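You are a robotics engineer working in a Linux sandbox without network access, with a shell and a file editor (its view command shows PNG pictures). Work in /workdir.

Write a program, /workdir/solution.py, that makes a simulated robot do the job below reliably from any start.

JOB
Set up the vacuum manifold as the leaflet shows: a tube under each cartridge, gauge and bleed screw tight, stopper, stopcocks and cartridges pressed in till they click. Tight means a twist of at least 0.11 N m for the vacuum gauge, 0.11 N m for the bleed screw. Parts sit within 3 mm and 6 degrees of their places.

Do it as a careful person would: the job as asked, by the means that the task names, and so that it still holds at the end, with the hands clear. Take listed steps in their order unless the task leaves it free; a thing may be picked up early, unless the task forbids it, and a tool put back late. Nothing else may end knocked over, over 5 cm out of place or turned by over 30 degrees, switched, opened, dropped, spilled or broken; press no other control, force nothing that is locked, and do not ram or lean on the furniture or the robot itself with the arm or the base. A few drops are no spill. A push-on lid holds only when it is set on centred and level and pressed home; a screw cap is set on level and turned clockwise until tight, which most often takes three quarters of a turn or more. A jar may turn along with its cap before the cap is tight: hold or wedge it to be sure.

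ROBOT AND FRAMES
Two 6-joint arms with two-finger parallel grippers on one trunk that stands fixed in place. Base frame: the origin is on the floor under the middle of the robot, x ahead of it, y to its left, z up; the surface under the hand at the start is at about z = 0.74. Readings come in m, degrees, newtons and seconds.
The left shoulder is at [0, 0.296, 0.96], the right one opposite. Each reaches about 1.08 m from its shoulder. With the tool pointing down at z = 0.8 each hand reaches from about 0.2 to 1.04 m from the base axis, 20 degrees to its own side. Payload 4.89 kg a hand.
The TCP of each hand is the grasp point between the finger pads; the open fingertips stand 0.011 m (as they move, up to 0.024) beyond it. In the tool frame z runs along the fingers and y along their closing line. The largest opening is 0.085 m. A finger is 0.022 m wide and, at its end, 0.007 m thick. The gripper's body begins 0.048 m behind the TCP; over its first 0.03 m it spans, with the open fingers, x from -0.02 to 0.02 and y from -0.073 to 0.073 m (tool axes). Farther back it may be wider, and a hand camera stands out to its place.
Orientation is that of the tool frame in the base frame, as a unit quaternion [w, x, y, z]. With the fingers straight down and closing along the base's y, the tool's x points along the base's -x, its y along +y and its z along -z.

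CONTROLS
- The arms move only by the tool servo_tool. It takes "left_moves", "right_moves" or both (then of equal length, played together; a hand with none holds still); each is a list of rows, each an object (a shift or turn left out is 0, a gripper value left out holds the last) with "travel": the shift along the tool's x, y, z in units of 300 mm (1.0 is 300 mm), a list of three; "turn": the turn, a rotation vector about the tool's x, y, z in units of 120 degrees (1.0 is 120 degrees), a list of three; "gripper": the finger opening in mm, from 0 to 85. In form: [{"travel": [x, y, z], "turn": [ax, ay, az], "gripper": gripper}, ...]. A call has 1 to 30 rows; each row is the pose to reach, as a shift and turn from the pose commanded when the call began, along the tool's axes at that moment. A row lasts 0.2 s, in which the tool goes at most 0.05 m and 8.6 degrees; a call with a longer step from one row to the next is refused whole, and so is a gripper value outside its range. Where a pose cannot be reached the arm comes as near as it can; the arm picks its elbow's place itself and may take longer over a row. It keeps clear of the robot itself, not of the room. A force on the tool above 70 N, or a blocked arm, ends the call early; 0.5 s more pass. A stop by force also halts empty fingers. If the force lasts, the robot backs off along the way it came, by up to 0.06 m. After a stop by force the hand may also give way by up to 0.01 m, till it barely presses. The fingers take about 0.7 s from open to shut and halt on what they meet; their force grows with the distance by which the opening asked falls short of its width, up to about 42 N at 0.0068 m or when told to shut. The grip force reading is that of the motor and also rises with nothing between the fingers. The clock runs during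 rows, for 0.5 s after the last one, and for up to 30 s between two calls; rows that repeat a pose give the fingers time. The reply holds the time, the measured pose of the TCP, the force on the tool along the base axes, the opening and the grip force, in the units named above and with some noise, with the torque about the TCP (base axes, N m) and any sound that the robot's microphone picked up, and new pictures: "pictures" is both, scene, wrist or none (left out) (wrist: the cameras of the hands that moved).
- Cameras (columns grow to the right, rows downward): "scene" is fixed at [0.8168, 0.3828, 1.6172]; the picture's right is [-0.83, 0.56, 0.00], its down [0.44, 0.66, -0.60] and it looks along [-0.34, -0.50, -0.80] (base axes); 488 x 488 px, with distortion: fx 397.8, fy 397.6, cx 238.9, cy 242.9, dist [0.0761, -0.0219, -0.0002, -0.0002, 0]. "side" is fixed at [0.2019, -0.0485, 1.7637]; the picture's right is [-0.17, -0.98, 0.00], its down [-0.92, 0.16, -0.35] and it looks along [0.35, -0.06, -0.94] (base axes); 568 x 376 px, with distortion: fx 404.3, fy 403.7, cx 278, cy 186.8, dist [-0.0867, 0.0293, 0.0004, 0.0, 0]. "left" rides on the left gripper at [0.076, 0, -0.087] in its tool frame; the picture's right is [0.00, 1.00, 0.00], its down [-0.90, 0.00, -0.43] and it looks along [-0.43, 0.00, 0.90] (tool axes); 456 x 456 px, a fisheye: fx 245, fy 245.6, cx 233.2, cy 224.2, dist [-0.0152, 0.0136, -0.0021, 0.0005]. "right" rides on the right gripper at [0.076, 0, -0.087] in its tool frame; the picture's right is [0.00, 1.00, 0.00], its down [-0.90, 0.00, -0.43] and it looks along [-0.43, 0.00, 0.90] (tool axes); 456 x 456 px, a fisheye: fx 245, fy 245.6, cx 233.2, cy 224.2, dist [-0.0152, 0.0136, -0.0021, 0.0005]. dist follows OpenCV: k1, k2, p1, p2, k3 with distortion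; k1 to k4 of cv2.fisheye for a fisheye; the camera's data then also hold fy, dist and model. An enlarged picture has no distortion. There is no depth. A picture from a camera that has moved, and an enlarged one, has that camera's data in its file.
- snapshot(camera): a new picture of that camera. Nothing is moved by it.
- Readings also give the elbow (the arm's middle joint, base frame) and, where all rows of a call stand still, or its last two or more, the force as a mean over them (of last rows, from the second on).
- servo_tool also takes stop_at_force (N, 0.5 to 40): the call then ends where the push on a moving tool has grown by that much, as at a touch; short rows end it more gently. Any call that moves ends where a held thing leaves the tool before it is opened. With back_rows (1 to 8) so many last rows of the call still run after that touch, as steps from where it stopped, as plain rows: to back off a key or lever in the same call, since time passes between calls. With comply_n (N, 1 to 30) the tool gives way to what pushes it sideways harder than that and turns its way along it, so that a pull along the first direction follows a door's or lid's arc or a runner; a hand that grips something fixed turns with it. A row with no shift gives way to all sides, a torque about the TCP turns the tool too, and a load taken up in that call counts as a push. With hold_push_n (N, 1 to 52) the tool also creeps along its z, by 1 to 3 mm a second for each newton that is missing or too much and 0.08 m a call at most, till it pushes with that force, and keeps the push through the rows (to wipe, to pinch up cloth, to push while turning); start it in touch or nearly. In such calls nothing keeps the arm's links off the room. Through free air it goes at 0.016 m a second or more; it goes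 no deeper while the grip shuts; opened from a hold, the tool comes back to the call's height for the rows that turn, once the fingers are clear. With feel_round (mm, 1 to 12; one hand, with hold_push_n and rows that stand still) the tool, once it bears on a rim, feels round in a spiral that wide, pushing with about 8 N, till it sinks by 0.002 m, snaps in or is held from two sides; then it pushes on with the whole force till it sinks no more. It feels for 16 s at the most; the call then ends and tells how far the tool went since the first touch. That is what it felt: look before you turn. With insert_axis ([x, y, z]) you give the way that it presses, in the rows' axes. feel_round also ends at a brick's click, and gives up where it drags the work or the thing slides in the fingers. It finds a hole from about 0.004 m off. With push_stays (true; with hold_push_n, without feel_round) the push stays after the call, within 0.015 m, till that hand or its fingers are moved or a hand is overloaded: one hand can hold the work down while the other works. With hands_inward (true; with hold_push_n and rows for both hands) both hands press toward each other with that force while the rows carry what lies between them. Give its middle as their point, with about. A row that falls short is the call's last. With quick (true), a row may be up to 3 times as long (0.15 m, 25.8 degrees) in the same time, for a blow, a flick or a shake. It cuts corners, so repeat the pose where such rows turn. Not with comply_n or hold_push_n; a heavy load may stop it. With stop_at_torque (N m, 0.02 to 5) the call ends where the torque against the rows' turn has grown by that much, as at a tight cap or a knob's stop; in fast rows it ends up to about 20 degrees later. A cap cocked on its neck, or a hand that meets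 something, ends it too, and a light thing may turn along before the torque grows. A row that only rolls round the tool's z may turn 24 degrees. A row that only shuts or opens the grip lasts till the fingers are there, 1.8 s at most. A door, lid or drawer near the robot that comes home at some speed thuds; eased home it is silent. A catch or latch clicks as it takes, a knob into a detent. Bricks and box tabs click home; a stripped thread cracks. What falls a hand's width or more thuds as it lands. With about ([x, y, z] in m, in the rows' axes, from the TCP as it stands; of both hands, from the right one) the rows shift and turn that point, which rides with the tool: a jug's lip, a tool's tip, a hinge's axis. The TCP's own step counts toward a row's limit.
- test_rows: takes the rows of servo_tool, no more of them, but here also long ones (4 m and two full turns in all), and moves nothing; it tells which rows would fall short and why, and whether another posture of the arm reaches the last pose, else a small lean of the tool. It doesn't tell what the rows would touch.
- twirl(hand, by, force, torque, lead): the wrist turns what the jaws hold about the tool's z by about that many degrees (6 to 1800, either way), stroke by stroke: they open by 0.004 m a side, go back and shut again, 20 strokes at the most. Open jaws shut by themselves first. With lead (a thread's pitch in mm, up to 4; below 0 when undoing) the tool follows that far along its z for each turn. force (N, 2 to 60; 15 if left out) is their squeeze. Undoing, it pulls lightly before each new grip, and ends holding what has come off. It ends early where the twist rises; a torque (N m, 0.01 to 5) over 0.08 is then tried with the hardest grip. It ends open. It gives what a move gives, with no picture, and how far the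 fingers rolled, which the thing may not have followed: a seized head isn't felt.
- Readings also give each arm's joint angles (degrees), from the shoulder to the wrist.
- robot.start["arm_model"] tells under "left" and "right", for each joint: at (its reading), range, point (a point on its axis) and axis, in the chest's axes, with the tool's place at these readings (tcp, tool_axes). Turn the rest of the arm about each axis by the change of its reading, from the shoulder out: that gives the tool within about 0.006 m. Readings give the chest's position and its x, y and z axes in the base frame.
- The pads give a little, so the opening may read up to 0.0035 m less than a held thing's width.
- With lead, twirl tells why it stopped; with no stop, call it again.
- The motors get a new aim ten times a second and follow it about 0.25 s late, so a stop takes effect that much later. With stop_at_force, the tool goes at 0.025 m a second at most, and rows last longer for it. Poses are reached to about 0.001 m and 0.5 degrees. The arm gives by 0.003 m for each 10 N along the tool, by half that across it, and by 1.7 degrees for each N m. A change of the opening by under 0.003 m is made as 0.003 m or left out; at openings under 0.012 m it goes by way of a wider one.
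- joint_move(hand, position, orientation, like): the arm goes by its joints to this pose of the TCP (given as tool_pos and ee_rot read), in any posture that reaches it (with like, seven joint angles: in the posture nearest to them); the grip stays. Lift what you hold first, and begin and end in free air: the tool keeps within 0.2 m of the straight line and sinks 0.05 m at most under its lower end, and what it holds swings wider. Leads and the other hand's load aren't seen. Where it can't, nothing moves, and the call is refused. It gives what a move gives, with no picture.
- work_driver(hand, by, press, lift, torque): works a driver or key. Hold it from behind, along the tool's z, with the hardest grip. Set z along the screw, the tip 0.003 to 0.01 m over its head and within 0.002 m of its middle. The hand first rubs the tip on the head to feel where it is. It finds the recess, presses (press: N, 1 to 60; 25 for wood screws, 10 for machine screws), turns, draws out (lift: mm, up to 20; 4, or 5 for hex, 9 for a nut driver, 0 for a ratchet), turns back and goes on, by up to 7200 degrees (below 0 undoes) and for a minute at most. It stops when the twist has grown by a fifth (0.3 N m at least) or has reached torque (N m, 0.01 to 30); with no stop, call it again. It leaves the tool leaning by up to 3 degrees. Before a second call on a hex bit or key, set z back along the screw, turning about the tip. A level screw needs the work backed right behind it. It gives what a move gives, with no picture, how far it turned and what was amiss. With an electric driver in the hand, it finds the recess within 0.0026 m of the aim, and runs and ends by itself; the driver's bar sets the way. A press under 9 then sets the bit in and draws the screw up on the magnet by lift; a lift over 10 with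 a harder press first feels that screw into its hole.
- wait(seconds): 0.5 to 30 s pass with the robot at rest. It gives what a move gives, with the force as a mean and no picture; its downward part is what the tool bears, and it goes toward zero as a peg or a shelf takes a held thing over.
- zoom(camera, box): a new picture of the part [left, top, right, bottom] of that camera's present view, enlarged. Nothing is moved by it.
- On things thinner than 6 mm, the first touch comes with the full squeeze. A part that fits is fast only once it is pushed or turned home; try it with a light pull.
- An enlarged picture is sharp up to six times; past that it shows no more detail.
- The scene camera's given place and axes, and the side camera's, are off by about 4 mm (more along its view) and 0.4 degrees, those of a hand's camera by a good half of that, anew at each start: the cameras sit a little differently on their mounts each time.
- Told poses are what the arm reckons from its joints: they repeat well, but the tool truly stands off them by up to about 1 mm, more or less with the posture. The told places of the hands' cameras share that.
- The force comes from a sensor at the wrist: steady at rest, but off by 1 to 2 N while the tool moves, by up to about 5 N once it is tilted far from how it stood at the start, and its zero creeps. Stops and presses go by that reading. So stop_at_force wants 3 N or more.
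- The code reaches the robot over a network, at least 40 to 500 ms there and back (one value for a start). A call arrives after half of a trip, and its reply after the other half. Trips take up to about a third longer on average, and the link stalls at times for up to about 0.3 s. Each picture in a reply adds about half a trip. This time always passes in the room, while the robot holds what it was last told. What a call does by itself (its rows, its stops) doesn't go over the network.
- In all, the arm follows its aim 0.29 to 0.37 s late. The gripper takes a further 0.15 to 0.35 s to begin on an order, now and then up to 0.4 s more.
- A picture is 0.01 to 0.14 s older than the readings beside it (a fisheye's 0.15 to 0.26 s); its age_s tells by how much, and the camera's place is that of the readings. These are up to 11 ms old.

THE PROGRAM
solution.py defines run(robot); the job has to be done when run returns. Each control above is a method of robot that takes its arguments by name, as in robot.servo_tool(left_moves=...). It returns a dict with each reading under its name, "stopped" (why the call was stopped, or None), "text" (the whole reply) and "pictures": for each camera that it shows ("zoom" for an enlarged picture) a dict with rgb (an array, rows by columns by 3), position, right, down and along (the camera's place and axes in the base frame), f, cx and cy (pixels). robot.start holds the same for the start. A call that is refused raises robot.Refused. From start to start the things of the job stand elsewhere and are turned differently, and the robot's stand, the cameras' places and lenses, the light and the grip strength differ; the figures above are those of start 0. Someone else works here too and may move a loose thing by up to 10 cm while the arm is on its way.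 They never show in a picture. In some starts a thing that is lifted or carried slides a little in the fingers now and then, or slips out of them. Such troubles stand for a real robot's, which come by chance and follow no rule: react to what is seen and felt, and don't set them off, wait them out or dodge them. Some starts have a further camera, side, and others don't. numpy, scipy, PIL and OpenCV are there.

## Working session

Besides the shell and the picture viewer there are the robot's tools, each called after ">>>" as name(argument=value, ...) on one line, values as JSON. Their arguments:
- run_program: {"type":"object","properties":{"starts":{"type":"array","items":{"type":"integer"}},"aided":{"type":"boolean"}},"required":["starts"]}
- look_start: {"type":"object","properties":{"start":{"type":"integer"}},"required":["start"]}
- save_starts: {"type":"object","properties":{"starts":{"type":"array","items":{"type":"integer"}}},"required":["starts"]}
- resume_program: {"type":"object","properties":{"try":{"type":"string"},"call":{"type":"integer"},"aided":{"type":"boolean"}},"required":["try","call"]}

Start 0 reads:
time_s: 0.0
left_tool_pos: [0.5597, 0.032, 1.0959]
left_ee_rot: [0.0, 0.0, 1.0, 0.0]
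left_contact_force: [0.0, 0.0, 0.0]
left_torque: [0.0, 0.0, 0.0]
left_finger_gap: 0.0851
left_grip_force: 0.1
left_joint angles: [25.6, 17.4, 0.0, 76.6, 94.0, 90.0, 25.6]
left_elbow: [0.1719, 0.359, 1.365]
right_tool_pos: [0.5533, -0.4381, 1.0732]
right_ee_rot: [0.002, 0.0, 1.0, 0.0]
right_contact_force: [0.0, 0.0, 0.0]
right_torque: [0.0, 0.0, 0.0]
right_finger_gap: 0.0851
right_grip_force: 0.0
right_joint angles: [-17.9, -1.5, 0.0, 101.8, 100.4, 89.9, -17.9]
right_elbow: [0.051, -0.41, 1.3849]
chest position: [0.0, 0.0001, 0.96]
chest axes: [[1.0, 0.0, 0.0], [0.0, 1.0, 0.0], [0.0, 0.0, 1.0]]
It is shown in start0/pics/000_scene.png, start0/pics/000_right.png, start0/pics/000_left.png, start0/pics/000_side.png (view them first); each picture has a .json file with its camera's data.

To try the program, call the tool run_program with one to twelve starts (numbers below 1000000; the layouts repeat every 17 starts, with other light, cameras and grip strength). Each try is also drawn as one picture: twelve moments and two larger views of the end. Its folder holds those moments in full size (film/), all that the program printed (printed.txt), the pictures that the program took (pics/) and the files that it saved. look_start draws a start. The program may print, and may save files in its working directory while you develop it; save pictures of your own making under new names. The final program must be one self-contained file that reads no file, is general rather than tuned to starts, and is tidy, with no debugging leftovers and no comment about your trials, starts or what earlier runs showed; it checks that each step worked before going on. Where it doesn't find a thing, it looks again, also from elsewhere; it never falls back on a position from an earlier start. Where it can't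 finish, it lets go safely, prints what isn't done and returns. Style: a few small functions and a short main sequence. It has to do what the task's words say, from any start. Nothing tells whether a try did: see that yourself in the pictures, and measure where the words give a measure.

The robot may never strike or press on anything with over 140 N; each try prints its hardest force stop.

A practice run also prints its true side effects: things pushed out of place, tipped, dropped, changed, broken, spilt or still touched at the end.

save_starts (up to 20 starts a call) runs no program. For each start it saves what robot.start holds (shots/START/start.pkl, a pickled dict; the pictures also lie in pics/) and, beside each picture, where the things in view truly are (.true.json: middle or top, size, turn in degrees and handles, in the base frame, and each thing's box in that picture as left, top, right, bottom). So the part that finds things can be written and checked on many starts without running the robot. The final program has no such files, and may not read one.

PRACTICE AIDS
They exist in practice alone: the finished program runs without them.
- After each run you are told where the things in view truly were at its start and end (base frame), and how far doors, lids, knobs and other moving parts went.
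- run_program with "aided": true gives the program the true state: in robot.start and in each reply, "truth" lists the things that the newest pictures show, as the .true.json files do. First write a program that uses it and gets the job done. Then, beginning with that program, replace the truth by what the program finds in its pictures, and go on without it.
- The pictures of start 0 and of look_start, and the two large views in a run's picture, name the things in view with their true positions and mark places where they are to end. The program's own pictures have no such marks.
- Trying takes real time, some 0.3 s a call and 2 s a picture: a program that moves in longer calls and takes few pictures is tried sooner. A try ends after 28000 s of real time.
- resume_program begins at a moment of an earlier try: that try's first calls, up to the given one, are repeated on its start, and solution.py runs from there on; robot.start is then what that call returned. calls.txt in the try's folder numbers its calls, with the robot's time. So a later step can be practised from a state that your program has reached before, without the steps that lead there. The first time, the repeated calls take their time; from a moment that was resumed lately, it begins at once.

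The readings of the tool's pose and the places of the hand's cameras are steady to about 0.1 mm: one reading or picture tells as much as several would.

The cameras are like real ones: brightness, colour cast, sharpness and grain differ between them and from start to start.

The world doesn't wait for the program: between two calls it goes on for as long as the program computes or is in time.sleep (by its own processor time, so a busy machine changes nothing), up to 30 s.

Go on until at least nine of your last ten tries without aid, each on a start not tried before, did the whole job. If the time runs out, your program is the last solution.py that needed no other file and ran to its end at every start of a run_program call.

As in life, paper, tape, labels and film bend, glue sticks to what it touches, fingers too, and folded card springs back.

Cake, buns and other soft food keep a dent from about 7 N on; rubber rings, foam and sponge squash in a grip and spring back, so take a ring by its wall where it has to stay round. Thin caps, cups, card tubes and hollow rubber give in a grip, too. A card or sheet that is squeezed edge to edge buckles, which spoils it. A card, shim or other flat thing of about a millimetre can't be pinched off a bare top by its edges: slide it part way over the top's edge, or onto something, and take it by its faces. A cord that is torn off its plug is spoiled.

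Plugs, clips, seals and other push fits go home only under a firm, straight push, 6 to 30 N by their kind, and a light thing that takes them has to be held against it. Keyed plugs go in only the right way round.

```bash
cd /workdir; ls -laR . | head -60; nproc; free -g; python3 -c "import cv2, numpy, scipy; print(cv2.__version__, numpy.__version__, scipy.__version__)"
```

```text
.:
total 16
drwxr-xr-x  4 agent agent 4096 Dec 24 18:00 .
drwxr-xr-x 22 root  root  4096 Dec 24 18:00 ..
drwxr-xr-x  2 agent agent 4096 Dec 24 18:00 pics
drwxr-xr-x  3 agent agent 4096 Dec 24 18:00 start0

./pics:
total 8
drwxr-xr-x 2 agent agent 4096 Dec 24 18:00 .
drwxr-xr-x 4 agent agent 4096 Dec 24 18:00 ..

./start0:
total 12
drwxr-xr-x 3 agent agent 4096 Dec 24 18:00 .
drwxr-xr-x 4 agent agent 4096 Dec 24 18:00 ..
drwxr-xr-x 2 agent agent 4096 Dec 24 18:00 pics

./start0/pics:
total 1344
drwxr-xr-x 2 agent agent   4096 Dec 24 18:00 .
drwxr-xr-x 3 agent agent   4096 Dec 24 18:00 ..
-rw-r--r-- 1 agent agent    270 Jan  1  1970 000_left.json
-rw-r--r-- 1 agent agent 278670 Jan  1  1970 000_left.png
-rw-r--r-- 1 agent agent    270 Jan  1  1970 000_right.json
-rw-r--r-- 1 agent agent 310357 Jan  1  1970 000_right.png
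-rw-r--r-- 1 agent agent    276 Jan  1  1970 000_scene.json
-rw-r--r-- 1 agent agent 392369 Jan  1  1970 000_scene.png
-rw-r--r-- 1 agent agent    275 Jan  1  1970 000_side.json
-rw-r--r-- 1 agent agent 362605 Jan  1  1970 000_side.png
2
               total        used        free      shared  buff/cache   available
Mem:               3           0           3           0           0           3
Swap:              0           0           0
4.12.0 2.3.5 1.16.1
```

View /workdir/start0/pics/000_scene.png

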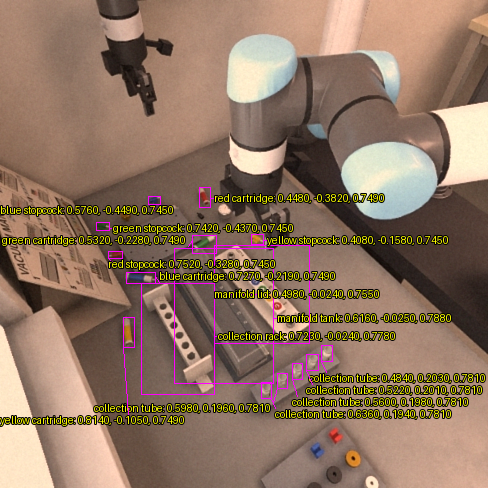

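View /workdir/start0/pics/000_right.png

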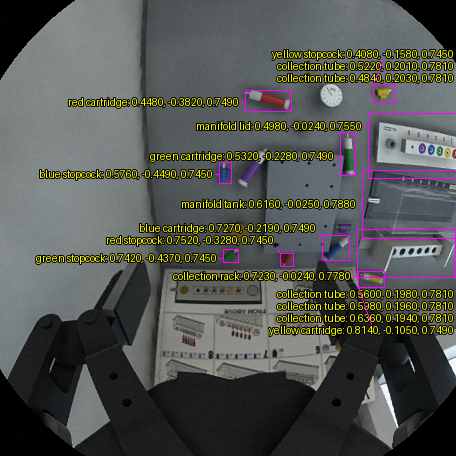

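View /workdir/start0/pics/000_left.png

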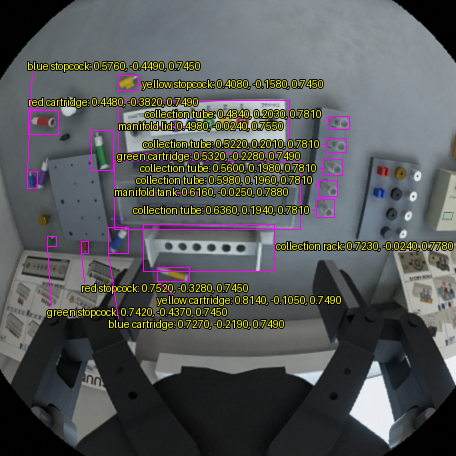

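View /workdir/start0/pics/000_side.png

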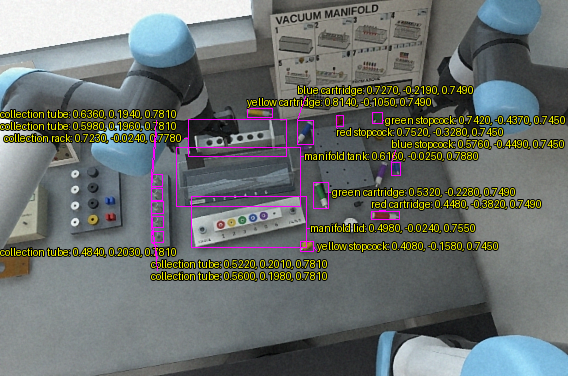

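>>> save_starts(starts=[0,1,2,3,4,5,6,7,8,9,10,11,12,13,14,15,16])

```text
shots/0: start.pkl, pics/000_scene.true.json, pics/000_right.true.json, pics/000_left.true.json, pics/000_side.true.json
shots/1: start.pkl, pics/000_scene.true.json, pics/000_right.true.json, pics/000_left.true.json, pics/000_side.true.json
shots/2: start.pkl, pics/000_scene.true.json, pics/000_right.true.json, pics/000_left.true.json, pics/000_side.true.json
shots/3: start.pkl, pics/000_scene.true.json, pics/000_right.true.json, pics/000_left.true.json, pics/000_side.true.json
shots/4: start.pkl, pics/000_scene.true.json, pics/000_right.true.json, pics/000_left.true.json, pics/000_side.true.json
shots/5: start.pkl, pics/000_scene.true.json, pics/000_right.true.json, pics/000_left.true.json, pics/000_side.true.json
shots/6: start.pkl, pics/000_scene.true.json, pics/000_right.true.json, pics/000_left.true.json, pics/000_side.true.json
shots/7: start.pkl, pics/000_scene.true.json, pics/000_right.true.json, pics/000_left.true.json, pics/000_side.true.json
shots/8: start.pkl, pics/000_scene.true.json, pics/000_right.true.json, pics/000_left.true.json, pics/000_side.true.json
shots/9: start.pkl, pics/000_scene.true.json, pics/000_right.true.json, pics/000_left.true.json, pics/000_side.true.json
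shots/10: start.pkl, pics/000_scene.true.json, pics/000_right.true.json, pics/000_left.true.json, pics/000_side.true.json
shots/11: start.pkl, pics/000_scene.true.json, pics/000_right.true.json, pics/000_left.true.json, pics/000_side.true.json
shots/12: start.pkl, pics/000_scene.true.json, pics/000_right.true.json, pics/000_left.true.json, pics/000_side.true.json
shots/13: start.pkl, pics/000_scene.true.json, pics/000_right.true.json, pics/000_left.true.json, pics/000_side.true.json
shots/14: start.pkl, pics/000_scene.true.json, pics/000_right.true.json, pics/000_left.true.json, pics/000_side.true.json
shots/15: start.pkl, pics/000_scene.true.json, pics/000_right.true.json, pics/000_left.true.json, pics/000_side.true.json
shots/16: start.pkl, pics/000_scene.true.json, pics/000_right.true.json, pics/000_left.true.json, pics/000_side.true.json
```

```bash
cd /workdir; cat start0/pics/*.json; ls -R shots | head -40
```

```text
{"position": [0.4836, 0.0336, 1.1838], "right": [-0.0007, 1.0, 0.0009], "down": [0.903, 0.0002, 0.4297], "along": [0.4297, 0.0011, -0.903], "f": 245.0, "cx": 233.2, "cy": 224.2, "fy": 245.6, "dist": [-0.0152, 0.0136, -0.0021, 0.0005], "model": "fisheye", "age_s": 0.174}{"position": [0.4777, -0.4386, 1.1591], "right": [0.0007, 1.0, 0.0003], "down": [0.9012, -0.0008, 0.4334], "along": [0.4334, 0.0, -0.9012], "f": 245.0, "cx": 233.2, "cy": 224.2, "fy": 245.6, "dist": [-0.0152, 0.0136, -0.0021, 0.0005], "model": "fisheye", "age_s": 0.194}{"position": [0.8168, 0.3828, 1.6172], "right": [-0.831, 0.5563, 0.0], "down": [0.443, 0.6617, -0.6049], "along": [-0.3365, -0.5026, -0.7963], "f": 397.8, "cx": 238.9, "cy": 242.9, "fy": 397.6, "dist": [0.0761, -0.0219, -0.0002, -0.0002, 0], "model": "radial", "age_s": 0.062}{"position": [0.2019, -0.0485, 1.7637], "right":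 [-0.1745, -0.9847, 0.0], "down": [-0.9214, 0.1633, -0.3527], "along": [0.3473, -0.0616, -0.9357], "f": 404.3, "cx": 278.0, "cy": 186.8, "fy": 403.7, "dist": [-0.0867, 0.0293, 0.0004, 0.0, 0], "model": "radial", "age_s": 0.067}shots:
0
1
10
11
12
13
14
15
16
2
3
4
5
6
7
8
9

shots/0:
pics
start.pkl

shots/0/pics:
000_left.json
000_left.png
000_left.true.json
000_right.json
000_right.png
000_right.true.json
000_scene.json
000_scene.png
000_scene.true.json
000_side.json
000_side.png
000_side.true.json

shots/1:
pics
start.pkl
```

```bash
cd /workdir; cat shots/0/pics/000_side.true.json; echo; python3 -c "
import pickle
d=pickle.load(open('shots/0/start.pkl','rb'))
for k,v in d.items():
    if k=='pictures':
        for c,p in v.items(): print(c,{a:(b if a!='rgb' else b.shape) for a,b in p.items()})
    else: print(k,repr(v))
"
```

```text
{"time_s": 0.0, "things": [{"name": "manifold tank", "centre": [0.616, -0.025, 0.788], "size": [0.318, 0.1, 0.097], "yaw": -92.0, "tilt": 0, "foot_top_z": [0.74, 0.837], "box": [176, 147, 300, 206]}, {"name": "collection rack", "centre": [0.723, -0.024, 0.778], "size": [0.276, 0.062, 0.076], "yaw": -91.0, "tilt": 0, "foot_top_z": [0.74, 0.816], "box": [188, 119, 286, 156]}, {"name": "manifold lid", "centre": [0.498, -0.024, 0.755], "size": [0.29, 0.076, 0.03], "yaw": -87.0, "tilt": 0, "foot_top_z": [0.74, 0.77], "box": [191, 196, 306, 247]}, {"name": "collection tube", "centre": [0.484, 0.203, 0.781], "size": [0.016, 0.016, 0.075], "yaw": -93.0, "tilt": 0, "foot_top_z": [0.744, 0.819], "box": [151, 231, 163, 242]}, {"name": "collection tube", "centre": [0.522, 0.201, 0.781], "size": [0.016, 0.016, 0.075], "yaw": -93.0, "tilt": 0, "foot_top_z": [0.744, 0.819], "box": [151, 216, 163, 227]}, {"name": "collection tube", "centre": [0.56, 0.198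, 0.781], "size": [0.016, 0.016, 0.075], "yaw": -93.0, "tilt": 0, "foot_top_z": [0.744, 0.819], "box": [151, 201, 163, 213]}, {"name": "collection tube", "centre": [0.598, 0.196, 0.781], "size": [0.016, 0.016, 0.075], "yaw": -93.0, "tilt": 0, "foot_top_z": [0.744, 0.819], "box": [151, 188, 162, 200]}, {"name": "collection tube", "centre": [0.636, 0.194, 0.781], "size": [0.016, 0.016, 0.075], "yaw": -93.0, "tilt": 0, "foot_top_z": [0.744, 0.819], "box": [151, 174, 162, 186]}, {"name": "red stopcock", "centre": [0.752, -0.328, 0.745], "size": [0.013, 0.02, 0.035], "yaw": -109.0, "tilt": 90, "foot_top_z": [0.736, 0.755], "box": [336, 115, 343, 126]}, {"name": "red cartridge", "centre": [0.448, -0.382, 0.749], "size": [0.021, 0.021, 0.073], "yaw": -104.0, "tilt": 87, "foot_top_z": [0.737, 0.761], "box": [371, 211, 399, 219]}, {"name": "yellow stopcock", "centre": [0.408, -0.158, 0.745], "size": [0.013, 0.02, 0.035], "yaw": 19.0, "tilt": 90, "foot_top_z": [0.736, 0.755], "box": [300, 241, 313, 251]}, {"name": "yellow cartridge", "centre": [0.814, -0.105, 0.749], "size": [0.021, 0.021, 0.073], "yaw": -107.0, "tilt": 87, "foot_top_z": [0.737, 0.761], "box": [247, 108, 272, 117]}, {"name": "green stopcock", "centre": [0.742, -0.437, 0.745], "size": [0.013, 0.02, 0.035], "yaw": 43.0, "tilt": 90, "foot_top_z": [0.736, 0.755], "box": [372, 112, 382, 123]}, {"name": "green cartridge", "centre": [0.532, -0.228, 0.749], "size": [0.021, 0.021, 0.073], "yaw": -171.0, "tilt": 87, "foot_top_z": [0.737, 0.761], "box": [313, 182, 328, 208]}, {"name": "blue stopcock", "centre": [0.576, -0.449, 0.745], "size": [0.013, 0.02, 0.035], "yaw": 83.0, "tilt": 90, "foot_top_z": [0.736, 0.755], "box": [391, 162, 400, 175]}, {"name": "blue cartridge", "centre": [0.727, -0.219, 0.749], "size": [0.021, 0.021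, 0.073], "yaw": 52.0, "tilt": 88, "foot_top_z": [0.733, 0.765], "box": [297, 120, 313, 144]}]}
stopped None
text 'time_s: 0.0\nleft_tool_pos: [0.5597, 0.032, 1.0959]\nleft_ee_rot: [0.0, 0.0, 1.0, 0.0]\nleft_contact_force: [0.0, 0.0, 0.0]\nleft_torque: [0.0, 0.0, 0.0]\nleft_finger_gap: 0.0851\nleft_grip_force: 0.1\nleft_joint angles: [25.6, 17.4, 0.0, 76.6, 94.0, 90.0, 25.6]\nleft_elbow: [0.1719, 0.359, 1.365]\nright_tool_pos: [0.5533, -0.4381, 1.0732]\nright_ee_rot: [0.002, 0.0, 1.0, 0.0]\nright_contact_force: [0.0, 0.0, 0.0]\nright_torque: [0.0, 0.0, 0.0]\nright_finger_gap: 0.0851\nright_grip_force: 0.0\nright_joint angles: [-17.9, -1.5, 0.0, 101.8, 100.4, 89.9, -17.9]\nright_elbow: [0.051, -0.41, 1.3849]\nchest position: [0.0, 0.0001, 0.96]\nchest axes: [[1.0, 0.0, 0.0], [0.0, 1.0, 0.0], [0.0, 0.0, 1.0]]'
time_s 0.0
left_tool_pos [0.5597, 0.032, 1.0959]
left_ee_rot [0.0, 0.0, 1.0, 0.0]
left_contact_force [0.0, 0.0, 0.0]
left_torque [0.0, 0.0, 0.0]
left_finger_gap 0.0851
left_grip_force 0.1
left_joint angles [25.6, 17.4, 0.0, 76.6, 94.0, 90.0, 25.6]
left_elbow [0.1719, 0.359, 1.365]
right_tool_pos [0.5533, -0.4381, 1.0732]
right_ee_rot [0.002, 0.0, 1.0, 0.0]
right_contact_force [0.0, 0.0, 0.0]
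right_torque [0.0, 0.0, 0.0]
right_finger_gap 0.0851
right_grip_force 0.0
right_joint angles [-17.9, -1.5, 0.0, 101.8, 100.4, 89.9, -17.9]
right_elbow [0.051, -0.41, 1.3849]
chest position [0.0, 0.0001, 0.96]
chest axes [[1.0, 0.0, 0.0], [0.0, 1.0, 0.0], [0.0, 0.0, 1.0]]
scene {'position': array([0.8168, 0.3828, 1.6172]), 'right': array([-0.831 ,  0.5563,  0.    ]), 'down': array([ 0.443 ,  0.6617, -0.6049]), 'along': array([-0.3365, -0.5026, -0.7963]), 'f': 397.8, 'cx': 238.9, 'cy': 242.9, 'fy': 397.6, 'dist': array([ 0.0761, -0.0219, -0.0002, -0.0002,  0.    ]), 'model': 'radial', 'age_s': 0.062, 'rgb': (488, 488, 3)}
right {'position': array([ 0.4777, -0.4386,  1.1591]), 'right': array([7.e-04, 1.e+00, 3.e-04]), 'down': array([ 9.012e-01, -8.000e-04,  4.334e-01]), 'along': array([ 0.4334,  0.    , -0.9012]), 'f': 245.0, 'cx': 233.2, 'cy': 224.2, 'fy': 245.6, 'dist': array([-0.0152,  0.0136, -0.0021,  0.0005]), 'model': 'fisheye', 'age_s': 0.194, 'rgb': (456, 456, 3)}
left {'position': array([0.4836, 0.0336, 1.1838]), 'right': array([-7.e-04,  1.e+00,  9.e-04]), 'down': array([9.030e-01, 2.000e-04, 4.297e-01]), 'along': array([ 0.4297,  0.0011, -0.903 ]), 'f': 245.0, 'cx': 233.2, 'cy': 224.2, 'fy': 245.6, 'dist': array([-0.0152,  0.0136, -0.0021,  0.0005]), 'model': 'fisheye', 'age_s': 0.174, 'rgb': (456, 456, 3)}
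side {'position': array([ 0.2019, -0.0485,  1.7637]), 'right': array([-0.1745, -0.9847,  0.    ]), 'down': array([-0.9214,  0.1633, -0.3527]), 'along': array([ 0.3473, -0.0616, -0.9357]), 'f': 404.3, 'cx': 278.0, 'cy': 186.8, 'fy': 403.7, 'dist': array([-0.0867,  0.0293,  0.0004,  0.    ,  0.    ]), 'model': 'radial', 'age_s': 0.067, 'rgb': (376, 568, 3)}
arm_model {'left': {'at': [25.6, 17.45, 0.0, 76.56, 93.96, 90.02, 25.65], 'range': [[-170.0, 170.0], [-95.0, 112.0], [0.0, 0.0], [2.0, 164.0], [-66.0, 273.0], [-170.0, 170.0], [-175.0, 175.0]], 'point': [[0.06, 0.42, 0.0], [0.0004, 0.2955, 0.0], [0.0004, 0.2955, 0.0], [0.1719, 0.3586, 0.4054], [0.5246, 0.1897, 0.3781], [0.4697, 0.0751, 0.378], [0.5598, 0.032, 0.278]], 'axis': [[0.0, 0.0, -1.0], [0.4321, 0.9018, 0.0], [0.0, 0.0, 0.0], [0.4321, 0.9018, 0.0], [-0.4321, -0.9018, 0.0], [0.9018, -0.4321, -0.0008], [0.0006, -0.0006, 1.0]], 'slides': [False, False, False, False, False, False, False], 'tcp': [0.5597, 0.0321, 0.1359], 'tool_axes': [[-1.0, -0.0009, 0.0006], [-0.0009, 1.0, 0.0006], [-0.0006, 0.0006, -1.0]]}, 'right': {'at': [-17.89, -1.55, 0.0, 101.8, 100.43, 89.94, -17.88], 'range': [[-170.0, 170.0], [-95.0, 112.0], [0.0, 0.0], [2.0, 164.0], [-66.0, 273.0], [-170.0, 170.0], [-175.0, 175.0]], 'point': [[0.06, -0.42, 0.0], [0.1024, -0.2887, 0.0], [0.1024, -0.2887, 0.0], [0.0512, -0.4098, 0.4248], [0.4183, -0.5283, 0.355], [0.4573, -0.4074, 0.355], [0.5528, -0.4381, 0.2554]], 'axis': [[0.0, 0.0, 1.0], [0.3072, 0.9517, 0.0], [0.0, 0.0, 0.0], [0.3072, 0.9517, 0.0], [-0.3072, -0.9517, 0.0], [-0.9517, 0.3072, -0.003], [0.0032, 0.0, -1.0]], 'slides': [False, False, False, False, False, False, False], 'tcp': [0.5533, -0.4381, 0.1133], 'tool_axes': [[-1.0, 0.0002, -0.0032], [0.0002, 1.0, 0.0], [0.0032, 0.0, -1.0]]}}
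```

```bash
cd /workdir; python3 -c "
import json,glob
for s in range(17):
    names={}
    for f in glob.glob(f'shots/{s}/pics/*.true.json'):
        d=json.load(open(f))
        for t in d['things']:
            names[(t['name'],tuple(t['centre']))]=t
        ks=set(d)-{'time_s','things'}
        if ks: print(ks)
    print('=====',s)
    if s<4:
      for k,t in sorted(names.items()):
        print({a:b for a,b in t.items() if a!='box'})
    else:
      print(sorted([(k[0],k[1][:2],t['yaw']) for k,t in names.items() if 'mani' in k[0] or 'rack' in k[0]]), sorted(k[0] for k in names if 'mani' not in k[0] and 'rack' not in k[0]))
"
mkdir -p v; python3 -c "
import cv2,numpy as np
for c in ['scene','side','left','right']:
    im=cv2.imread(f'shots/0/pics/000_{c}.png'); cv2.imwrite(f'v/s0_{c}.png',cv2.resize(im,None,fx=2.4,fy=2.4,interpolation=cv2.INTER_CUBIC))
"
```

```text
===== 0
{'name': 'blue cartridge', 'centre': [0.727, -0.219, 0.749], 'size': [0.021, 0.021, 0.073], 'yaw': 52.0, 'tilt': 88, 'foot_top_z': [0.733, 0.765]}
{'name': 'blue stopcock', 'centre': [0.576, -0.449, 0.745], 'size': [0.013, 0.02, 0.035], 'yaw': 83.0, 'tilt': 90, 'foot_top_z': [0.736, 0.755]}
{'name': 'collection rack', 'centre': [0.723, -0.024, 0.778], 'size': [0.276, 0.062, 0.076], 'yaw': -91.0, 'tilt': 0, 'foot_top_z': [0.74, 0.816]}
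{'name': 'collection tube', 'centre': [0.484, 0.203, 0.781], 'size': [0.016, 0.016, 0.075], 'yaw': -93.0, 'tilt': 0, 'foot_top_z': [0.744, 0.819]}
{'name': 'collection tube', 'centre': [0.522, 0.201, 0.781], 'size': [0.016, 0.016, 0.075], 'yaw': -93.0, 'tilt': 0, 'foot_top_z': [0.744, 0.819]}
{'name': 'collection tube', 'centre': [0.56, 0.198, 0.781], 'size': [0.016, 0.016, 0.075], 'yaw': -93.0, 'tilt': 0, 'foot_top_z': [0.744, 0.819]}
{'name': 'collection tube', 'centre': [0.598, 0.196, 0.781], 'size': [0.016, 0.016, 0.075], 'yaw': -93.0, 'tilt': 0, 'foot_top_z': [0.744, 0.819]}
{'name': 'collection tube', 'centre': [0.636, 0.194, 0.781], 'size': [0.016, 0.016, 0.075], 'yaw': -93.0, 'tilt': 0, 'foot_top_z': [0.744, 0.819]}
{'name': 'green cartridge', 'centre': [0.532, -0.228, 0.749], 'size': [0.021, 0.021, 0.073], 'yaw': -171.0, 'tilt': 87, 'foot_top_z': [0.737, 0.761]}
{'name': 'green stopcock', 'centre': [0.742, -0.437, 0.745], 'size': [0.013, 0.02, 0.035], 'yaw': 43.0, 'tilt': 90, 'foot_top_z': [0.736, 0.755]}
{'name': 'manifold lid', 'centre': [0.498, -0.024, 0.755], 'size': [0.29, 0.076, 0.03], 'yaw': -87.0, 'tilt': 0, 'foot_top_z': [0.74, 0.77]}
{'name': 'manifold tank', 'centre': [0.616, -0.025, 0.788], 'size': [0.318, 0.1, 0.097], 'yaw': -92.0, 'tilt': 0, 'foot_top_z': [0.74, 0.837]}
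{'name': 'red cartridge', 'centre': [0.448, -0.382, 0.749], 'size': [0.021, 0.021, 0.073], 'yaw': -104.0, 'tilt': 87, 'foot_top_z': [0.737, 0.761]}
{'name': 'red stopcock', 'centre': [0.752, -0.328, 0.745], 'size': [0.013, 0.02, 0.035], 'yaw': -109.0, 'tilt': 90, 'foot_top_z': [0.736, 0.755]}
{'name': 'yellow cartridge', 'centre': [0.814, -0.105, 0.749], 'size': [0.021, 0.021, 0.073], 'yaw': -107.0, 'tilt': 87, 'foot_top_z': [0.737, 0.761]}
{'name': 'yellow stopcock', 'centre': [0.408, -0.158, 0.745], 'size': [0.013, 0.02, 0.035], 'yaw': 19.0, 'tilt': 90, 'foot_top_z': [0.736, 0.755]}
===== 1
{'name': 'blue cartridge', 'centre': [0.434, -0.098, 0.749], 'size': [0.021, 0.021, 0.073], 'yaw': 38.0, 'tilt': 87, 'foot_top_z': [0.737, 0.761]}
{'name': 'blue stopcock', 'centre': [0.652, -0.403, 0.745], 'size': [0.013, 0.02, 0.035], 'yaw': -142.0, 'tilt': 90, 'foot_top_z': [0.736, 0.755]}
{'name': 'collection rack', 'centre': [0.73, -0.03, 0.778], 'size': [0.276, 0.062, 0.076], 'yaw': -90.0, 'tilt': 0, 'foot_top_z': [0.74, 0.816]}
{'name': 'collection tube', 'centre': [0.596, 0.187, 0.781], 'size': [0.016, 0.016, 0.075], 'yaw': -82.0, 'tilt': 0, 'foot_top_z': [0.744, 0.819]}
{'name': 'collection tube', 'centre': [0.633, 0.192, 0.781], 'size': [0.016, 0.016, 0.075], 'yaw': -82.0, 'tilt': 0, 'foot_top_z': [0.744, 0.819]}
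{'name': 'collection tube', 'centre': [0.671, 0.198, 0.781], 'size': [0.016, 0.016, 0.075], 'yaw': -82.0, 'tilt': 0, 'foot_top_z': [0.744, 0.819]}
{'name': 'collection tube', 'centre': [0.709, 0.203, 0.781], 'size': [0.016, 0.016, 0.075], 'yaw': -82.0, 'tilt': 0, 'foot_top_z': [0.744, 0.819]}
{'name': 'collection tube', 'centre': [0.746, 0.209, 0.781], 'size': [0.016, 0.016, 0.075], 'yaw': -82.0, 'tilt': 0, 'foot_top_z': [0.744, 0.819]}
{'name': 'green cartridge', 'centre': [0.753, -0.222, 0.749], 'size': [0.021, 0.021, 0.073], 'yaw': -37.0, 'tilt': 88, 'foot_top_z': [0.735, 0.763]}
{'name': 'green stopcock', 'centre': [0.832, -0.059, 0.745], 'size': [0.013, 0.02, 0.035], 'yaw': -81.0, 'tilt': 90, 'foot_top_z': [0.736, 0.755]}
{'name': 'manifold lid', 'centre': [0.4, 0.157, 0.755], 'size': [0.29, 0.076, 0.03], 'yaw': 88.0, 'tilt': 0, 'foot_top_z': [0.74, 0.77]}
{'name': 'manifold tank', 'centre': [0.632, -0.031, 0.788], 'size': [0.318, 0.1, 0.097], 'yaw': -90.0, 'tilt': 0, 'foot_top_z': [0.74, 0.837]}
{'name': 'red cartridge', 'centre': [0.509, -0.285, 0.754], 'size': [0.021, 0.021, 0.073], 'yaw': -160.0, 'tilt': 95, 'foot_top_z': [0.74, 0.767]}
{'name': 'red stopcock', 'centre': [0.597, -0.411, 0.745], 'size': [0.013, 0.02, 0.035], 'yaw': 96.0, 'tilt': 90, 'foot_top_z': [0.736, 0.755]}
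{'name': 'yellow cartridge', 'centre': [0.471, -0.374, 0.749], 'size': [0.021, 0.021, 0.073], 'yaw': 126.0, 'tilt': 87, 'foot_top_z': [0.737, 0.761]}
{'name': 'yellow stopcock', 'centre': [0.528, -0.053, 0.745], 'size': [0.013, 0.02, 0.035], 'yaw': -143.0, 'tilt': 90, 'foot_top_z': [0.736, 0.755]}
===== 2
{'name': 'blue cartridge', 'centre': [0.521, -0.36, 0.749], 'size': [0.021, 0.021, 0.073], 'yaw': -161.0, 'tilt': 87, 'foot_top_z': [0.737, 0.761]}
{'name': 'blue stopcock', 'centre': [0.628, -0.544, 0.745], 'size': [0.013, 0.02, 0.035], 'yaw': 152.0, 'tilt': 90, 'foot_top_z': [0.736, 0.755]}
{'name': 'collection rack', 'centre': [0.769, -0.056, 0.778], 'size': [0.276, 0.062, 0.076], 'yaw': -93.0, 'tilt': 0, 'foot_top_z': [0.74, 0.816]}
{'name': 'collection tube', 'centre': [0.6, 0.178, 0.781], 'size': [0.016, 0.016, 0.075], 'yaw': -90.0, 'tilt': 0, 'foot_top_z': [0.744, 0.819]}
{'name': 'collection tube', 'centre': [0.638, 0.178, 0.781], 'size': [0.016, 0.016, 0.075], 'yaw': -90.0, 'tilt': 0, 'foot_top_z': [0.744, 0.819]}
{'name': 'collection tube', 'centre': [0.676, 0.178, 0.781], 'size': [0.016, 0.016, 0.075], 'yaw': -90.0, 'tilt': 0, 'foot_top_z': [0.744, 0.819]}
{'name': 'collection tube', 'centre': [0.714, 0.178, 0.781], 'size': [0.016, 0.016, 0.075], 'yaw': -90.0, 'tilt': 0, 'foot_top_z': [0.744, 0.819]}
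{'name': 'collection tube', 'centre': [0.752, 0.178, 0.781], 'size': [0.016, 0.016, 0.075], 'yaw': -90.0, 'tilt': 0, 'foot_top_z': [0.744, 0.819]}
{'name': 'green cartridge', 'centre': [0.919, -0.077, 0.749], 'size': [0.021, 0.021, 0.073], 'yaw': 22.0, 'tilt': 87, 'foot_top_z': [0.737, 0.761]}
{'name': 'green stopcock', 'centre': [0.781, -0.479, 0.745], 'size': [0.013, 0.02, 0.035], 'yaw': -21.0, 'tilt': 90, 'foot_top_z': [0.736, 0.755]}
{'name': 'manifold lid', 'centre': [0.463, 0.052, 0.755], 'size': [0.29, 0.076, 0.03], 'yaw': -73.0, 'tilt': 0, 'foot_top_z': [0.74, 0.77]}
{'name': 'manifold tank', 'centre': [0.665, -0.1, 0.788], 'size': [0.318, 0.1, 0.097], 'yaw': -90.0, 'tilt': 0, 'foot_top_z': [0.74, 0.837]}
{'name': 'red cartridge', 'centre': [0.709, -0.483, 0.749], 'size': [0.021, 0.021, 0.073], 'yaw': -9.0, 'tilt': 87, 'foot_top_z': [0.737, 0.761]}
{'name': 'red stopcock', 'centre': [0.888, -0.168, 0.745], 'size': [0.013, 0.02, 0.035], 'yaw': -30.0, 'tilt': 90, 'foot_top_z': [0.736, 0.755]}
{'name': 'yellow cartridge', 'centre': [0.487, -0.225, 0.749], 'size': [0.021, 0.021, 0.073], 'yaw': -57.0, 'tilt': 88, 'foot_top_z': [0.733, 0.765]}
{'name': 'yellow stopcock', 'centre': [0.388, -0.192, 0.745], 'size': [0.013, 0.02, 0.035], 'yaw': -58.0, 'tilt': 90, 'foot_top_z': [0.736, 0.755]}
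===== 3
{'name': 'blue cartridge', 'centre': [0.517, -0.059, 0.749], 'size': [0.021, 0.021, 0.073], 'yaw': -131.0, 'tilt': 87, 'foot_top_z': [0.737, 0.761]}
{'name': 'blue stopcock', 'centre': [0.856, -0.283, 0.745], 'size': [0.013, 0.02, 0.035], 'yaw': -29.0, 'tilt': 90, 'foot_top_z': [0.736, 0.755]}
{'name': 'collection rack', 'centre': [0.816, -0.02, 0.778], 'size': [0.276, 0.062, 0.076], 'yaw': -88.0, 'tilt': 0, 'foot_top_z': [0.74, 0.816]}
{'name': 'collection tube', 'centre': [0.655, 0.208, 0.781], 'size': [0.016, 0.016, 0.075], 'yaw': -98.0, 'tilt': 0, 'foot_top_z': [0.744, 0.819]}
{'name': 'collection tube', 'centre': [0.692, 0.203, 0.781], 'size': [0.016, 0.016, 0.075], 'yaw': -98.0, 'tilt': 0, 'foot_top_z': [0.744, 0.819]}
{'name': 'collection tube', 'centre': [0.73, 0.197, 0.781], 'size': [0.016, 0.016, 0.075], 'yaw': -98.0, 'tilt': 0, 'foot_top_z': [0.744, 0.819]}
{'name': 'collection tube', 'centre': [0.768, 0.192, 0.781], 'size': [0.016, 0.016, 0.075], 'yaw': -98.0, 'tilt': 0, 'foot_top_z': [0.744, 0.819]}
{'name': 'collection tube', 'centre': [0.805, 0.186, 0.781], 'size': [0.016, 0.016, 0.075], 'yaw': -98.0, 'tilt': 0, 'foot_top_z': [0.744, 0.819]}
{'name': 'green cartridge', 'centre': [0.858, -0.349, 0.749], 'size': [0.021, 0.021, 0.073], 'yaw': 21.0, 'tilt': 88, 'foot_top_z': [0.733, 0.765]}
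{'name': 'green stopcock', 'centre': [0.468, -0.253, 0.745], 'size': [0.013, 0.02, 0.035], 'yaw': 108.0, 'tilt': 90, 'foot_top_z': [0.736, 0.755]}
{'name': 'manifold lid', 'centre': [0.593, -0.04, 0.755], 'size': [0.29, 0.076, 0.03], 'yaw': -90.0, 'tilt': 0, 'foot_top_z': [0.74, 0.77]}
{'name': 'manifold tank', 'centre': [0.709, -0.042, 0.788], 'size': [0.318, 0.1, 0.097], 'yaw': -88.0, 'tilt': 0, 'foot_top_z': [0.74, 0.837]}
{'name': 'red cartridge', 'centre': [0.564, -0.268, 0.749], 'size': [0.021, 0.021, 0.073], 'yaw': -111.0, 'tilt': 87, 'foot_top_z': [0.737, 0.761]}
{'name': 'red stopcock', 'centre': [0.889, -0.085, 0.745], 'size': [0.013, 0.02, 0.035], 'yaw': -26.0, 'tilt': 90, 'foot_top_z': [0.736, 0.755]}
{'name': 'yellow cartridge', 'centre': [0.81, -0.208, 0.749], 'size': [0.021, 0.021, 0.073], 'yaw': 148.0, 'tilt': 87, 'foot_top_z': [0.737, 0.761]}
{'name': 'yellow stopcock', 'centre': [0.789, -0.418, 0.745], 'size': [0.013, 0.02, 0.035], 'yaw': -42.0, 'tilt': 90, 'foot_top_z': [0.736, 0.755]}
===== 4
[('collection rack', (0.735, 0.04), -86.0), ('manifold lid', (0.472, -0.021), -89.0), ('manifold tank', (0.594, -0.022), -93.0)] ['blue cartridge', 'blue stopcock', 'collection tube', 'collection tube', 'collection tube', 'collection tube', 'collection tube', 'green cartridge', 'green stopcock', 'red cartridge', 'red stopcock', 'yellow cartridge', 'yellow stopcock']
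===== 5
[('collection rack', (0.819, -0.006), 42.0), ('manifold lid', (0.423, 0.082), -82.0), ('manifold tank', (0.611, -0.04), -91.0)] ['blue cartridge', 'blue stopcock', 'collection tube', 'collection tube', 'collection tube', 'collection tube', 'collection tube', 'green cartridge', 'green stopcock', 'red cartridge', 'red stopcock', 'yellow cartridge', 'yellow stopcock']
===== 6
[('collection rack', (0.78, -0.03), -90.0), ('manifold lid', (0.463, 0.008), 96.0), ('manifold tank', (0.665, -0.05), -90.0)] ['blue cartridge', 'blue stopcock', 'collection tube', 'collection tube', 'collection tube', 'collection tube', 'collection tube', 'green cartridge', 'green stopcock', 'red cartridge', 'red stopcock', 'yellow cartridge', 'yellow stopcock']
===== 7
[('collection rack', (0.83, -0.03), -90.0), ('manifold lid', (0.558, -0.034), -82.0), ('manifold tank', (0.713, -0.031), -88.0)] ['blue cartridge', 'blue stopcock', 'collection tube', 'collection tube', 'collection tube', 'collection tube', 'collection tube', 'green cartridge', 'green stopcock', 'red cartridge', 'red stopcock', 'yellow cartridge', 'yellow stopcock']
===== 8
[('collection rack', (0.822, -0.013), -90.0), ('manifold lid', (0.49, 0.026), -16.0), ('manifold tank', (0.715, -0.05), -90.0)] ['blue cartridge', 'blue stopcock', 'collection tube', 'collection tube', 'collection tube', 'collection tube', 'collection tube', 'green cartridge', 'green stopcock', 'red cartridge', 'red stopcock', 'yellow cartridge', 'yellow stopcock']
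===== 9
[('collection rack', (0.721, 0.026), -88.0), ('manifold lid', (0.406, -0.026), -61.0), ('manifold tank', (0.609, -0.047), -91.0)] ['blue cartridge', 'blue stopcock', 'collection tube', 'collection tube', 'collection tube', 'collection tube', 'collection tube', 'green cartridge', 'green stopcock', 'red cartridge', 'red stopcock', 'yellow cartridge', 'yellow stopcock']
===== 10
[('collection rack', (0.83, -0.03), -90.0), ('manifold lid', (0.486, -0.12), 3.0), ('manifold tank', (0.715, -0.05), -90.0)] ['blue cartridge', 'blue stopcock', 'collection tube', 'collection tube', 'collection tube', 'collection tube', 'collection tube', 'green cartridge', 'green stopcock', 'red cartridge', 'red stopcock', 'yellow cartridge', 'yellow stopcock']
===== 11
[('collection rack', (0.813, -0.053), -89.0), ('manifold lid', (0.544, -0.07), -90.0), ('manifold tank', (0.671, -0.093), -91.0)] ['blue cartridge', 'blue stopcock', 'collection tube', 'collection tube', 'collection tube', 'collection tube', 'collection tube', 'green cartridge', 'green stopcock', 'red cartridge', 'red stopcock', 'yellow cartridge', 'yellow stopcock']
===== 12
[('collection rack', (0.83, -0.03), -90.0), ('manifold lid', (0.595, -0.025), -89.0), ('manifold tank', (0.705, -0.054), -88.0)] ['blue cartridge', 'blue stopcock', 'collection tube', 'collection tube', 'collection tube', 'collection tube', 'collection tube', 'green cartridge', 'green stopcock', 'red cartridge', 'red stopcock', 'yellow cartridge', 'yellow stopcock']
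===== 13
[('collection rack', (0.852, 0.006), -92.0), ('manifold lid', (0.486, 0.098), 70.0), ('manifold tank', (0.715, -0.05), -90.0)] ['blue cartridge', 'blue stopcock', 'collection tube', 'collection tube', 'collection tube', 'collection tube', 'collection tube', 'green cartridge', 'green stopcock', 'red cartridge', 'red stopcock', 'yellow cartridge', 'yellow stopcock']
===== 14
[('collection rack', (0.827, 0.004), -89.0), ('manifold lid', (0.521, 0.037), -66.0), ('manifold tank', (0.726, -0.03), -89.0)] ['blue cartridge', 'blue stopcock', 'collection tube', 'collection tube', 'collection tube', 'collection tube', 'collection tube', 'green cartridge', 'green stopcock', 'red cartridge', 'red stopcock', 'yellow cartridge', 'yellow stopcock']
===== 15
[('collection rack', (0.926, -0.037), -89.0), ('manifold lid', (0.647, 0.144), 104.0), ('manifold tank', (0.818, -0.022), -88.0)] ['blue cartridge', 'blue stopcock', 'collection tube', 'collection tube', 'collection tube', 'collection tube', 'collection tube', 'green cartridge', 'green stopcock', 'red cartridge', 'red stopcock', 'yellow cartridge', 'yellow stopcock']
===== 16
[('collection rack', (0.726, -0.018), -87.0), ('manifold lid', (0.411, -0.061), 74.0), ('manifold tank', (0.615, -0.05), -90.0)] ['blue cartridge', 'blue stopcock', 'collection tube', 'collection tube', 'collection tube', 'collection tube', 'collection tube', 'green cartridge', 'green stopcock', 'red cartridge', 'red stopcock', 'yellow cartridge', 'yellow stopcock']
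```

View /workdir/v/s0_side.png

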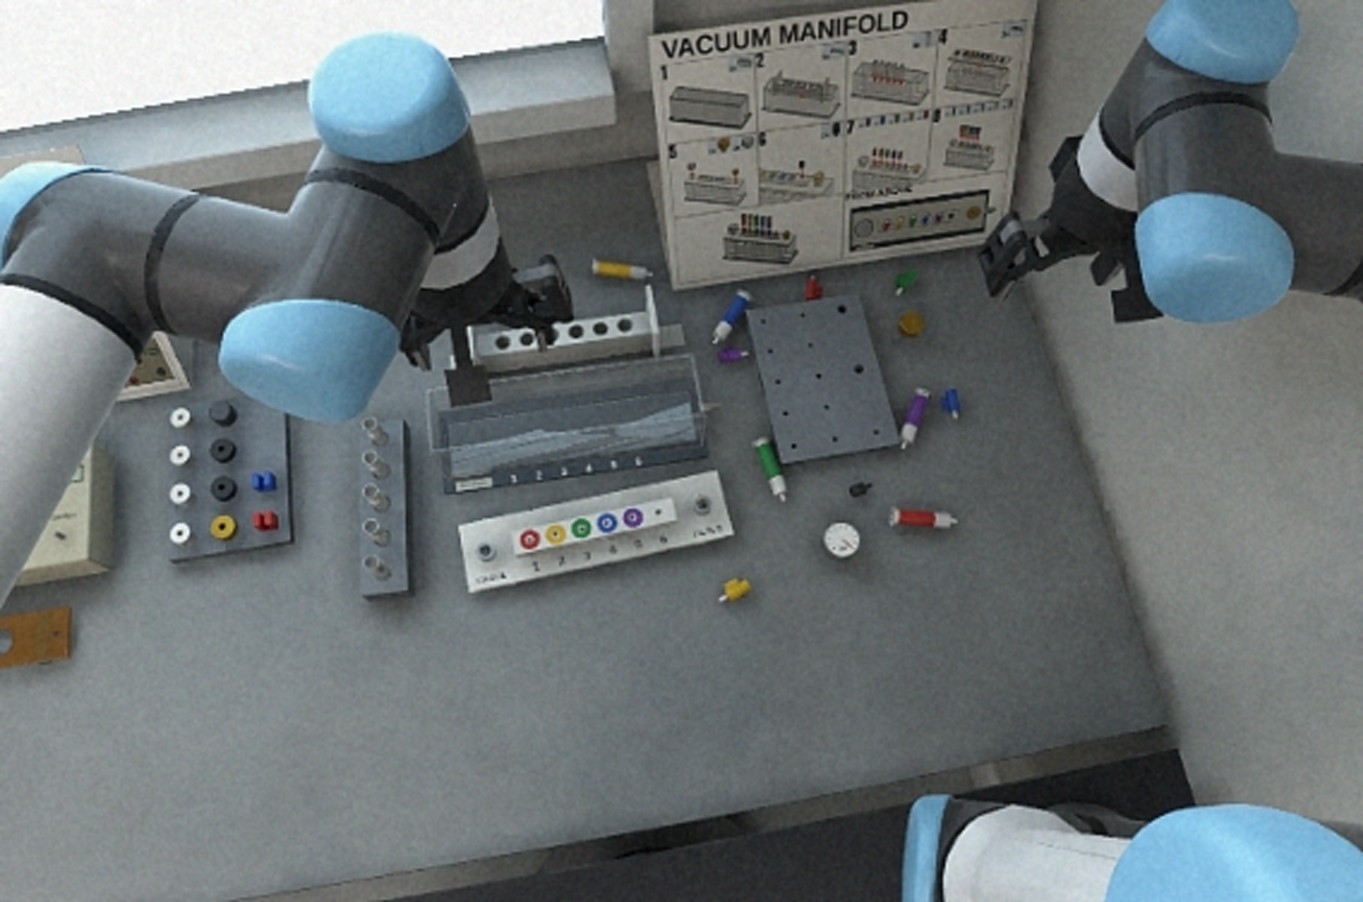

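```bash
cd /workdir; cat > solution.py <<'E'
def run(robot):
    for box in ([265,0,435,125],[268,10,352,70],[345,0,430,60],[272,50,356,115],[345,40,430,110],
                [180,110,310,200],[185,185,315,255],[290,110,410,240],[60,160,180,260]):
        r=robot.zoom(camera='side',box=box)
        print(r['text'], {k:(v if k!='rgb' else v.shape) for k,v in r['pictures']['zoom'].items()})
E
```

```text
(no output)
```

>>> run_program(starts=[0], aided=true)

```text
start 0: the program ran to its end; ended at 1 s after 9 calls; force stops 0; side effects: none; picture: runs/002_start0/film.png
truly, at the start (base frame, m): manifold tank middle [0.616, -0.025, 0.788], turned -92.0 degrees; collection rack middle [0.723, -0.024, 0.778], turned -91.0 degrees; manifold lid middle [0.498, -0.024, 0.755], turned -87.0 degrees; collection tube middle [0.484, 0.203, 0.781], turned -93.0 degrees; collection tube middle [0.522, 0.201, 0.781], turned -93.0 degrees; collection tube middle [0.56, 0.198, 0.781], turned -93.0 degrees; collection tube middle [0.598, 0.196, 0.781], turned -93.0 degrees; collection tube middle [0.636, 0.194, 0.781], turned -93.0 degrees; red stopcock middle [0.752, -0.328, 0.745], turned -109.0 degrees; red cartridge middle [0.448, -0.382, 0.749], turned -104.0 degrees; yellow stopcock middle [0.408, -0.158, 0.745], turned 19.0 degrees; yellow cartridge middle [0.814, -0.105, 0.749], turned -107.0 degrees; green stopcock middle [0.742, -0.437, 0.745], turned 43.0 degrees; green cartridge middle [0.532, -0.228, 0.749], turned -171.0 degrees; blue stopcock middle [0.576, -0.449, 0.745], turned 83.0 degrees; blue cartridge middle [0.727, -0.219, 0.749], turned 52.0 degrees
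truly, at the end (base frame, m): manifold tank middle [0.616, -0.025, 0.788], turned -92.0 degrees; collection rack middle [0.723, -0.024, 0.778], turned -91.0 degrees; manifold lid middle [0.498, -0.024, 0.755], turned -87.0 degrees; collection tube middle [0.484, 0.203, 0.781], turned -93.0 degrees; collection tube middle [0.522, 0.201, 0.781], turned -93.0 degrees; collection tube middle [0.56, 0.198, 0.781], turned -93.0 degrees; collection tube middle [0.598, 0.196, 0.781], turned -93.0 degrees; collection tube middle [0.636, 0.194, 0.781], turned -93.0 degrees; red stopcock middle [0.752, -0.328, 0.745], turned -109.0 degrees; red cartridge middle [0.448, -0.382, 0.749], turned -104.0 degrees; yellow stopcock middle [0.408, -0.158, 0.745], turned 19.0 degrees; yellow cartridge middle [0.814, -0.105, 0.749], turned -107.0 degrees; green stopcock middle [0.742, -0.437, 0.745], turned 43.0 degrees; green cartridge middle [0.532, -0.228, 0.749], turned -171.0 degrees; blue stopcock middle [0.576, -0.449, 0.745], turned 83.0 degrees; blue cartridge middle [0.727, -0.219, 0.749], turned 52.0 degrees
, 'cy': 555.0, 'age_s': 0.07, 'rgb': (377, 568, 3)}
6.00 times; it has an f, cx and cy of its own {'position': array([ 0.2019, -0.0485,  1.7637]), 'right': array([-0.1745, -0.9847,  0.    ]), 'down': array([-0.9214,  0.1633, -0.3527]), 'along': array([ 0.3473, -0.0616, -0.9357]), 'f': 2427.2, 'cx': 88.1, 'cy': 1083.8, 'age_s': 0.046, 'rgb': (377, 568, 3)}
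5.86 times; it has an f, cx and cy of its own {'position': array([ 0.2019, -0.0485,  1.7637]), 'right': array([-0.1745, -0.9847,  0.    ]), 'down': array([-0.9214,  0.1633, -0.3527]), 'along': array([ 0.3473, -0.0616, -0.9357]), 'f': 2368.4, 'cx': -372.9, 'cy': 1128.5, 'age_s': 0.036, 'rgb': (377, 568, 3)}
5.65 times; it has an f, cx and cy of its own {'position': array([ 0.2019, -0.0485,  1.7637]), 'right': array([-0.1745, -0.9847,  0.    ]), 'down': array([-0.9214,  0.1633, -0.3527]), 'along': array([ 0.3473, -0.0616, -0.9357]), 'f': 2282.4, 'cx': 77.8, 'cy': 783.8, 'age_s': 0.079, 'rgb': (377, 568, 3)}
5.15 times; it has an f, cx and cy of its own {'position': array([ 0.2019, -0.0485,  1.7637]), 'right': array([-0.1745, -0.9847,  0.    ]), 'down': array([-0.9214,  0.1633, -0.3527]), 'along': array([ 0.3473, -0.0616, -0.9357]), 'f': 2082.5, 'cx': -290.2, 'cy': 774.8, 'age_s': 0.055, 'rgb': (377, 568, 3)}
4.15 times; it has an f, cx and cy of its own {'position': array([ 0.2019, -0.0485,  1.7637]), 'right': array([-0.1745, -0.9847,  0.    ]), 'down': array([-0.9214,  0.1633, -0.3527]), 'along': array([ 0.3473, -0.0616, -0.9357]), 'f': 1675.9, 'cx': 422.1, 'cy': 321.6, 'age_s': 0.088, 'rgb': (377, 568, 3)}
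4.35 times; it has an f, cx and cy of its own {'position': array([ 0.2019, -0.0485,  1.7637]), 'right': array([-0.1745, -0.9847,  0.    ]), 'down': array([-0.9214,  0.1633, -0.3527]), 'along': array([ 0.3473, -0.0616, -0.9357]), 'f': 1756.8, 'cx': 406.7, 'cy': 42.7, 'age_s': 0.054, 'rgb': (377, 568, 3)}
2.86 times; it has an f, cx and cy of its own {'position': array([ 0.2019, -0.0485,  1.7637]), 'right': array([-0.1745, -0.9847,  0.    ]), 'down': array([-0.9214,  0.1633, -0.3527]), 'along': array([ 0.3473, -0.0616, -0.9357]), 'f': 1156.2, 'cx': 75.6, 'cy': 222.6, 'age_s': 0.098, 'rgb': (377, 568, 3)}
3.67 times; it has an f, cx and cy of its own {'position': array([ 0.2019, -0.0485,  1.7637]), 'right': array([-0.1745, -0.9847,  0.    ]), 'down': array([-0.9214,  0.1633, -0.3527]), 'along': array([ 0.3473, -0.0616, -0.9357]), 'f': 1482.5, 'cx': 874.9, 'cy': 100.7, 'age_s': 0.064, 'rgb': (377, 568, 3)}
```

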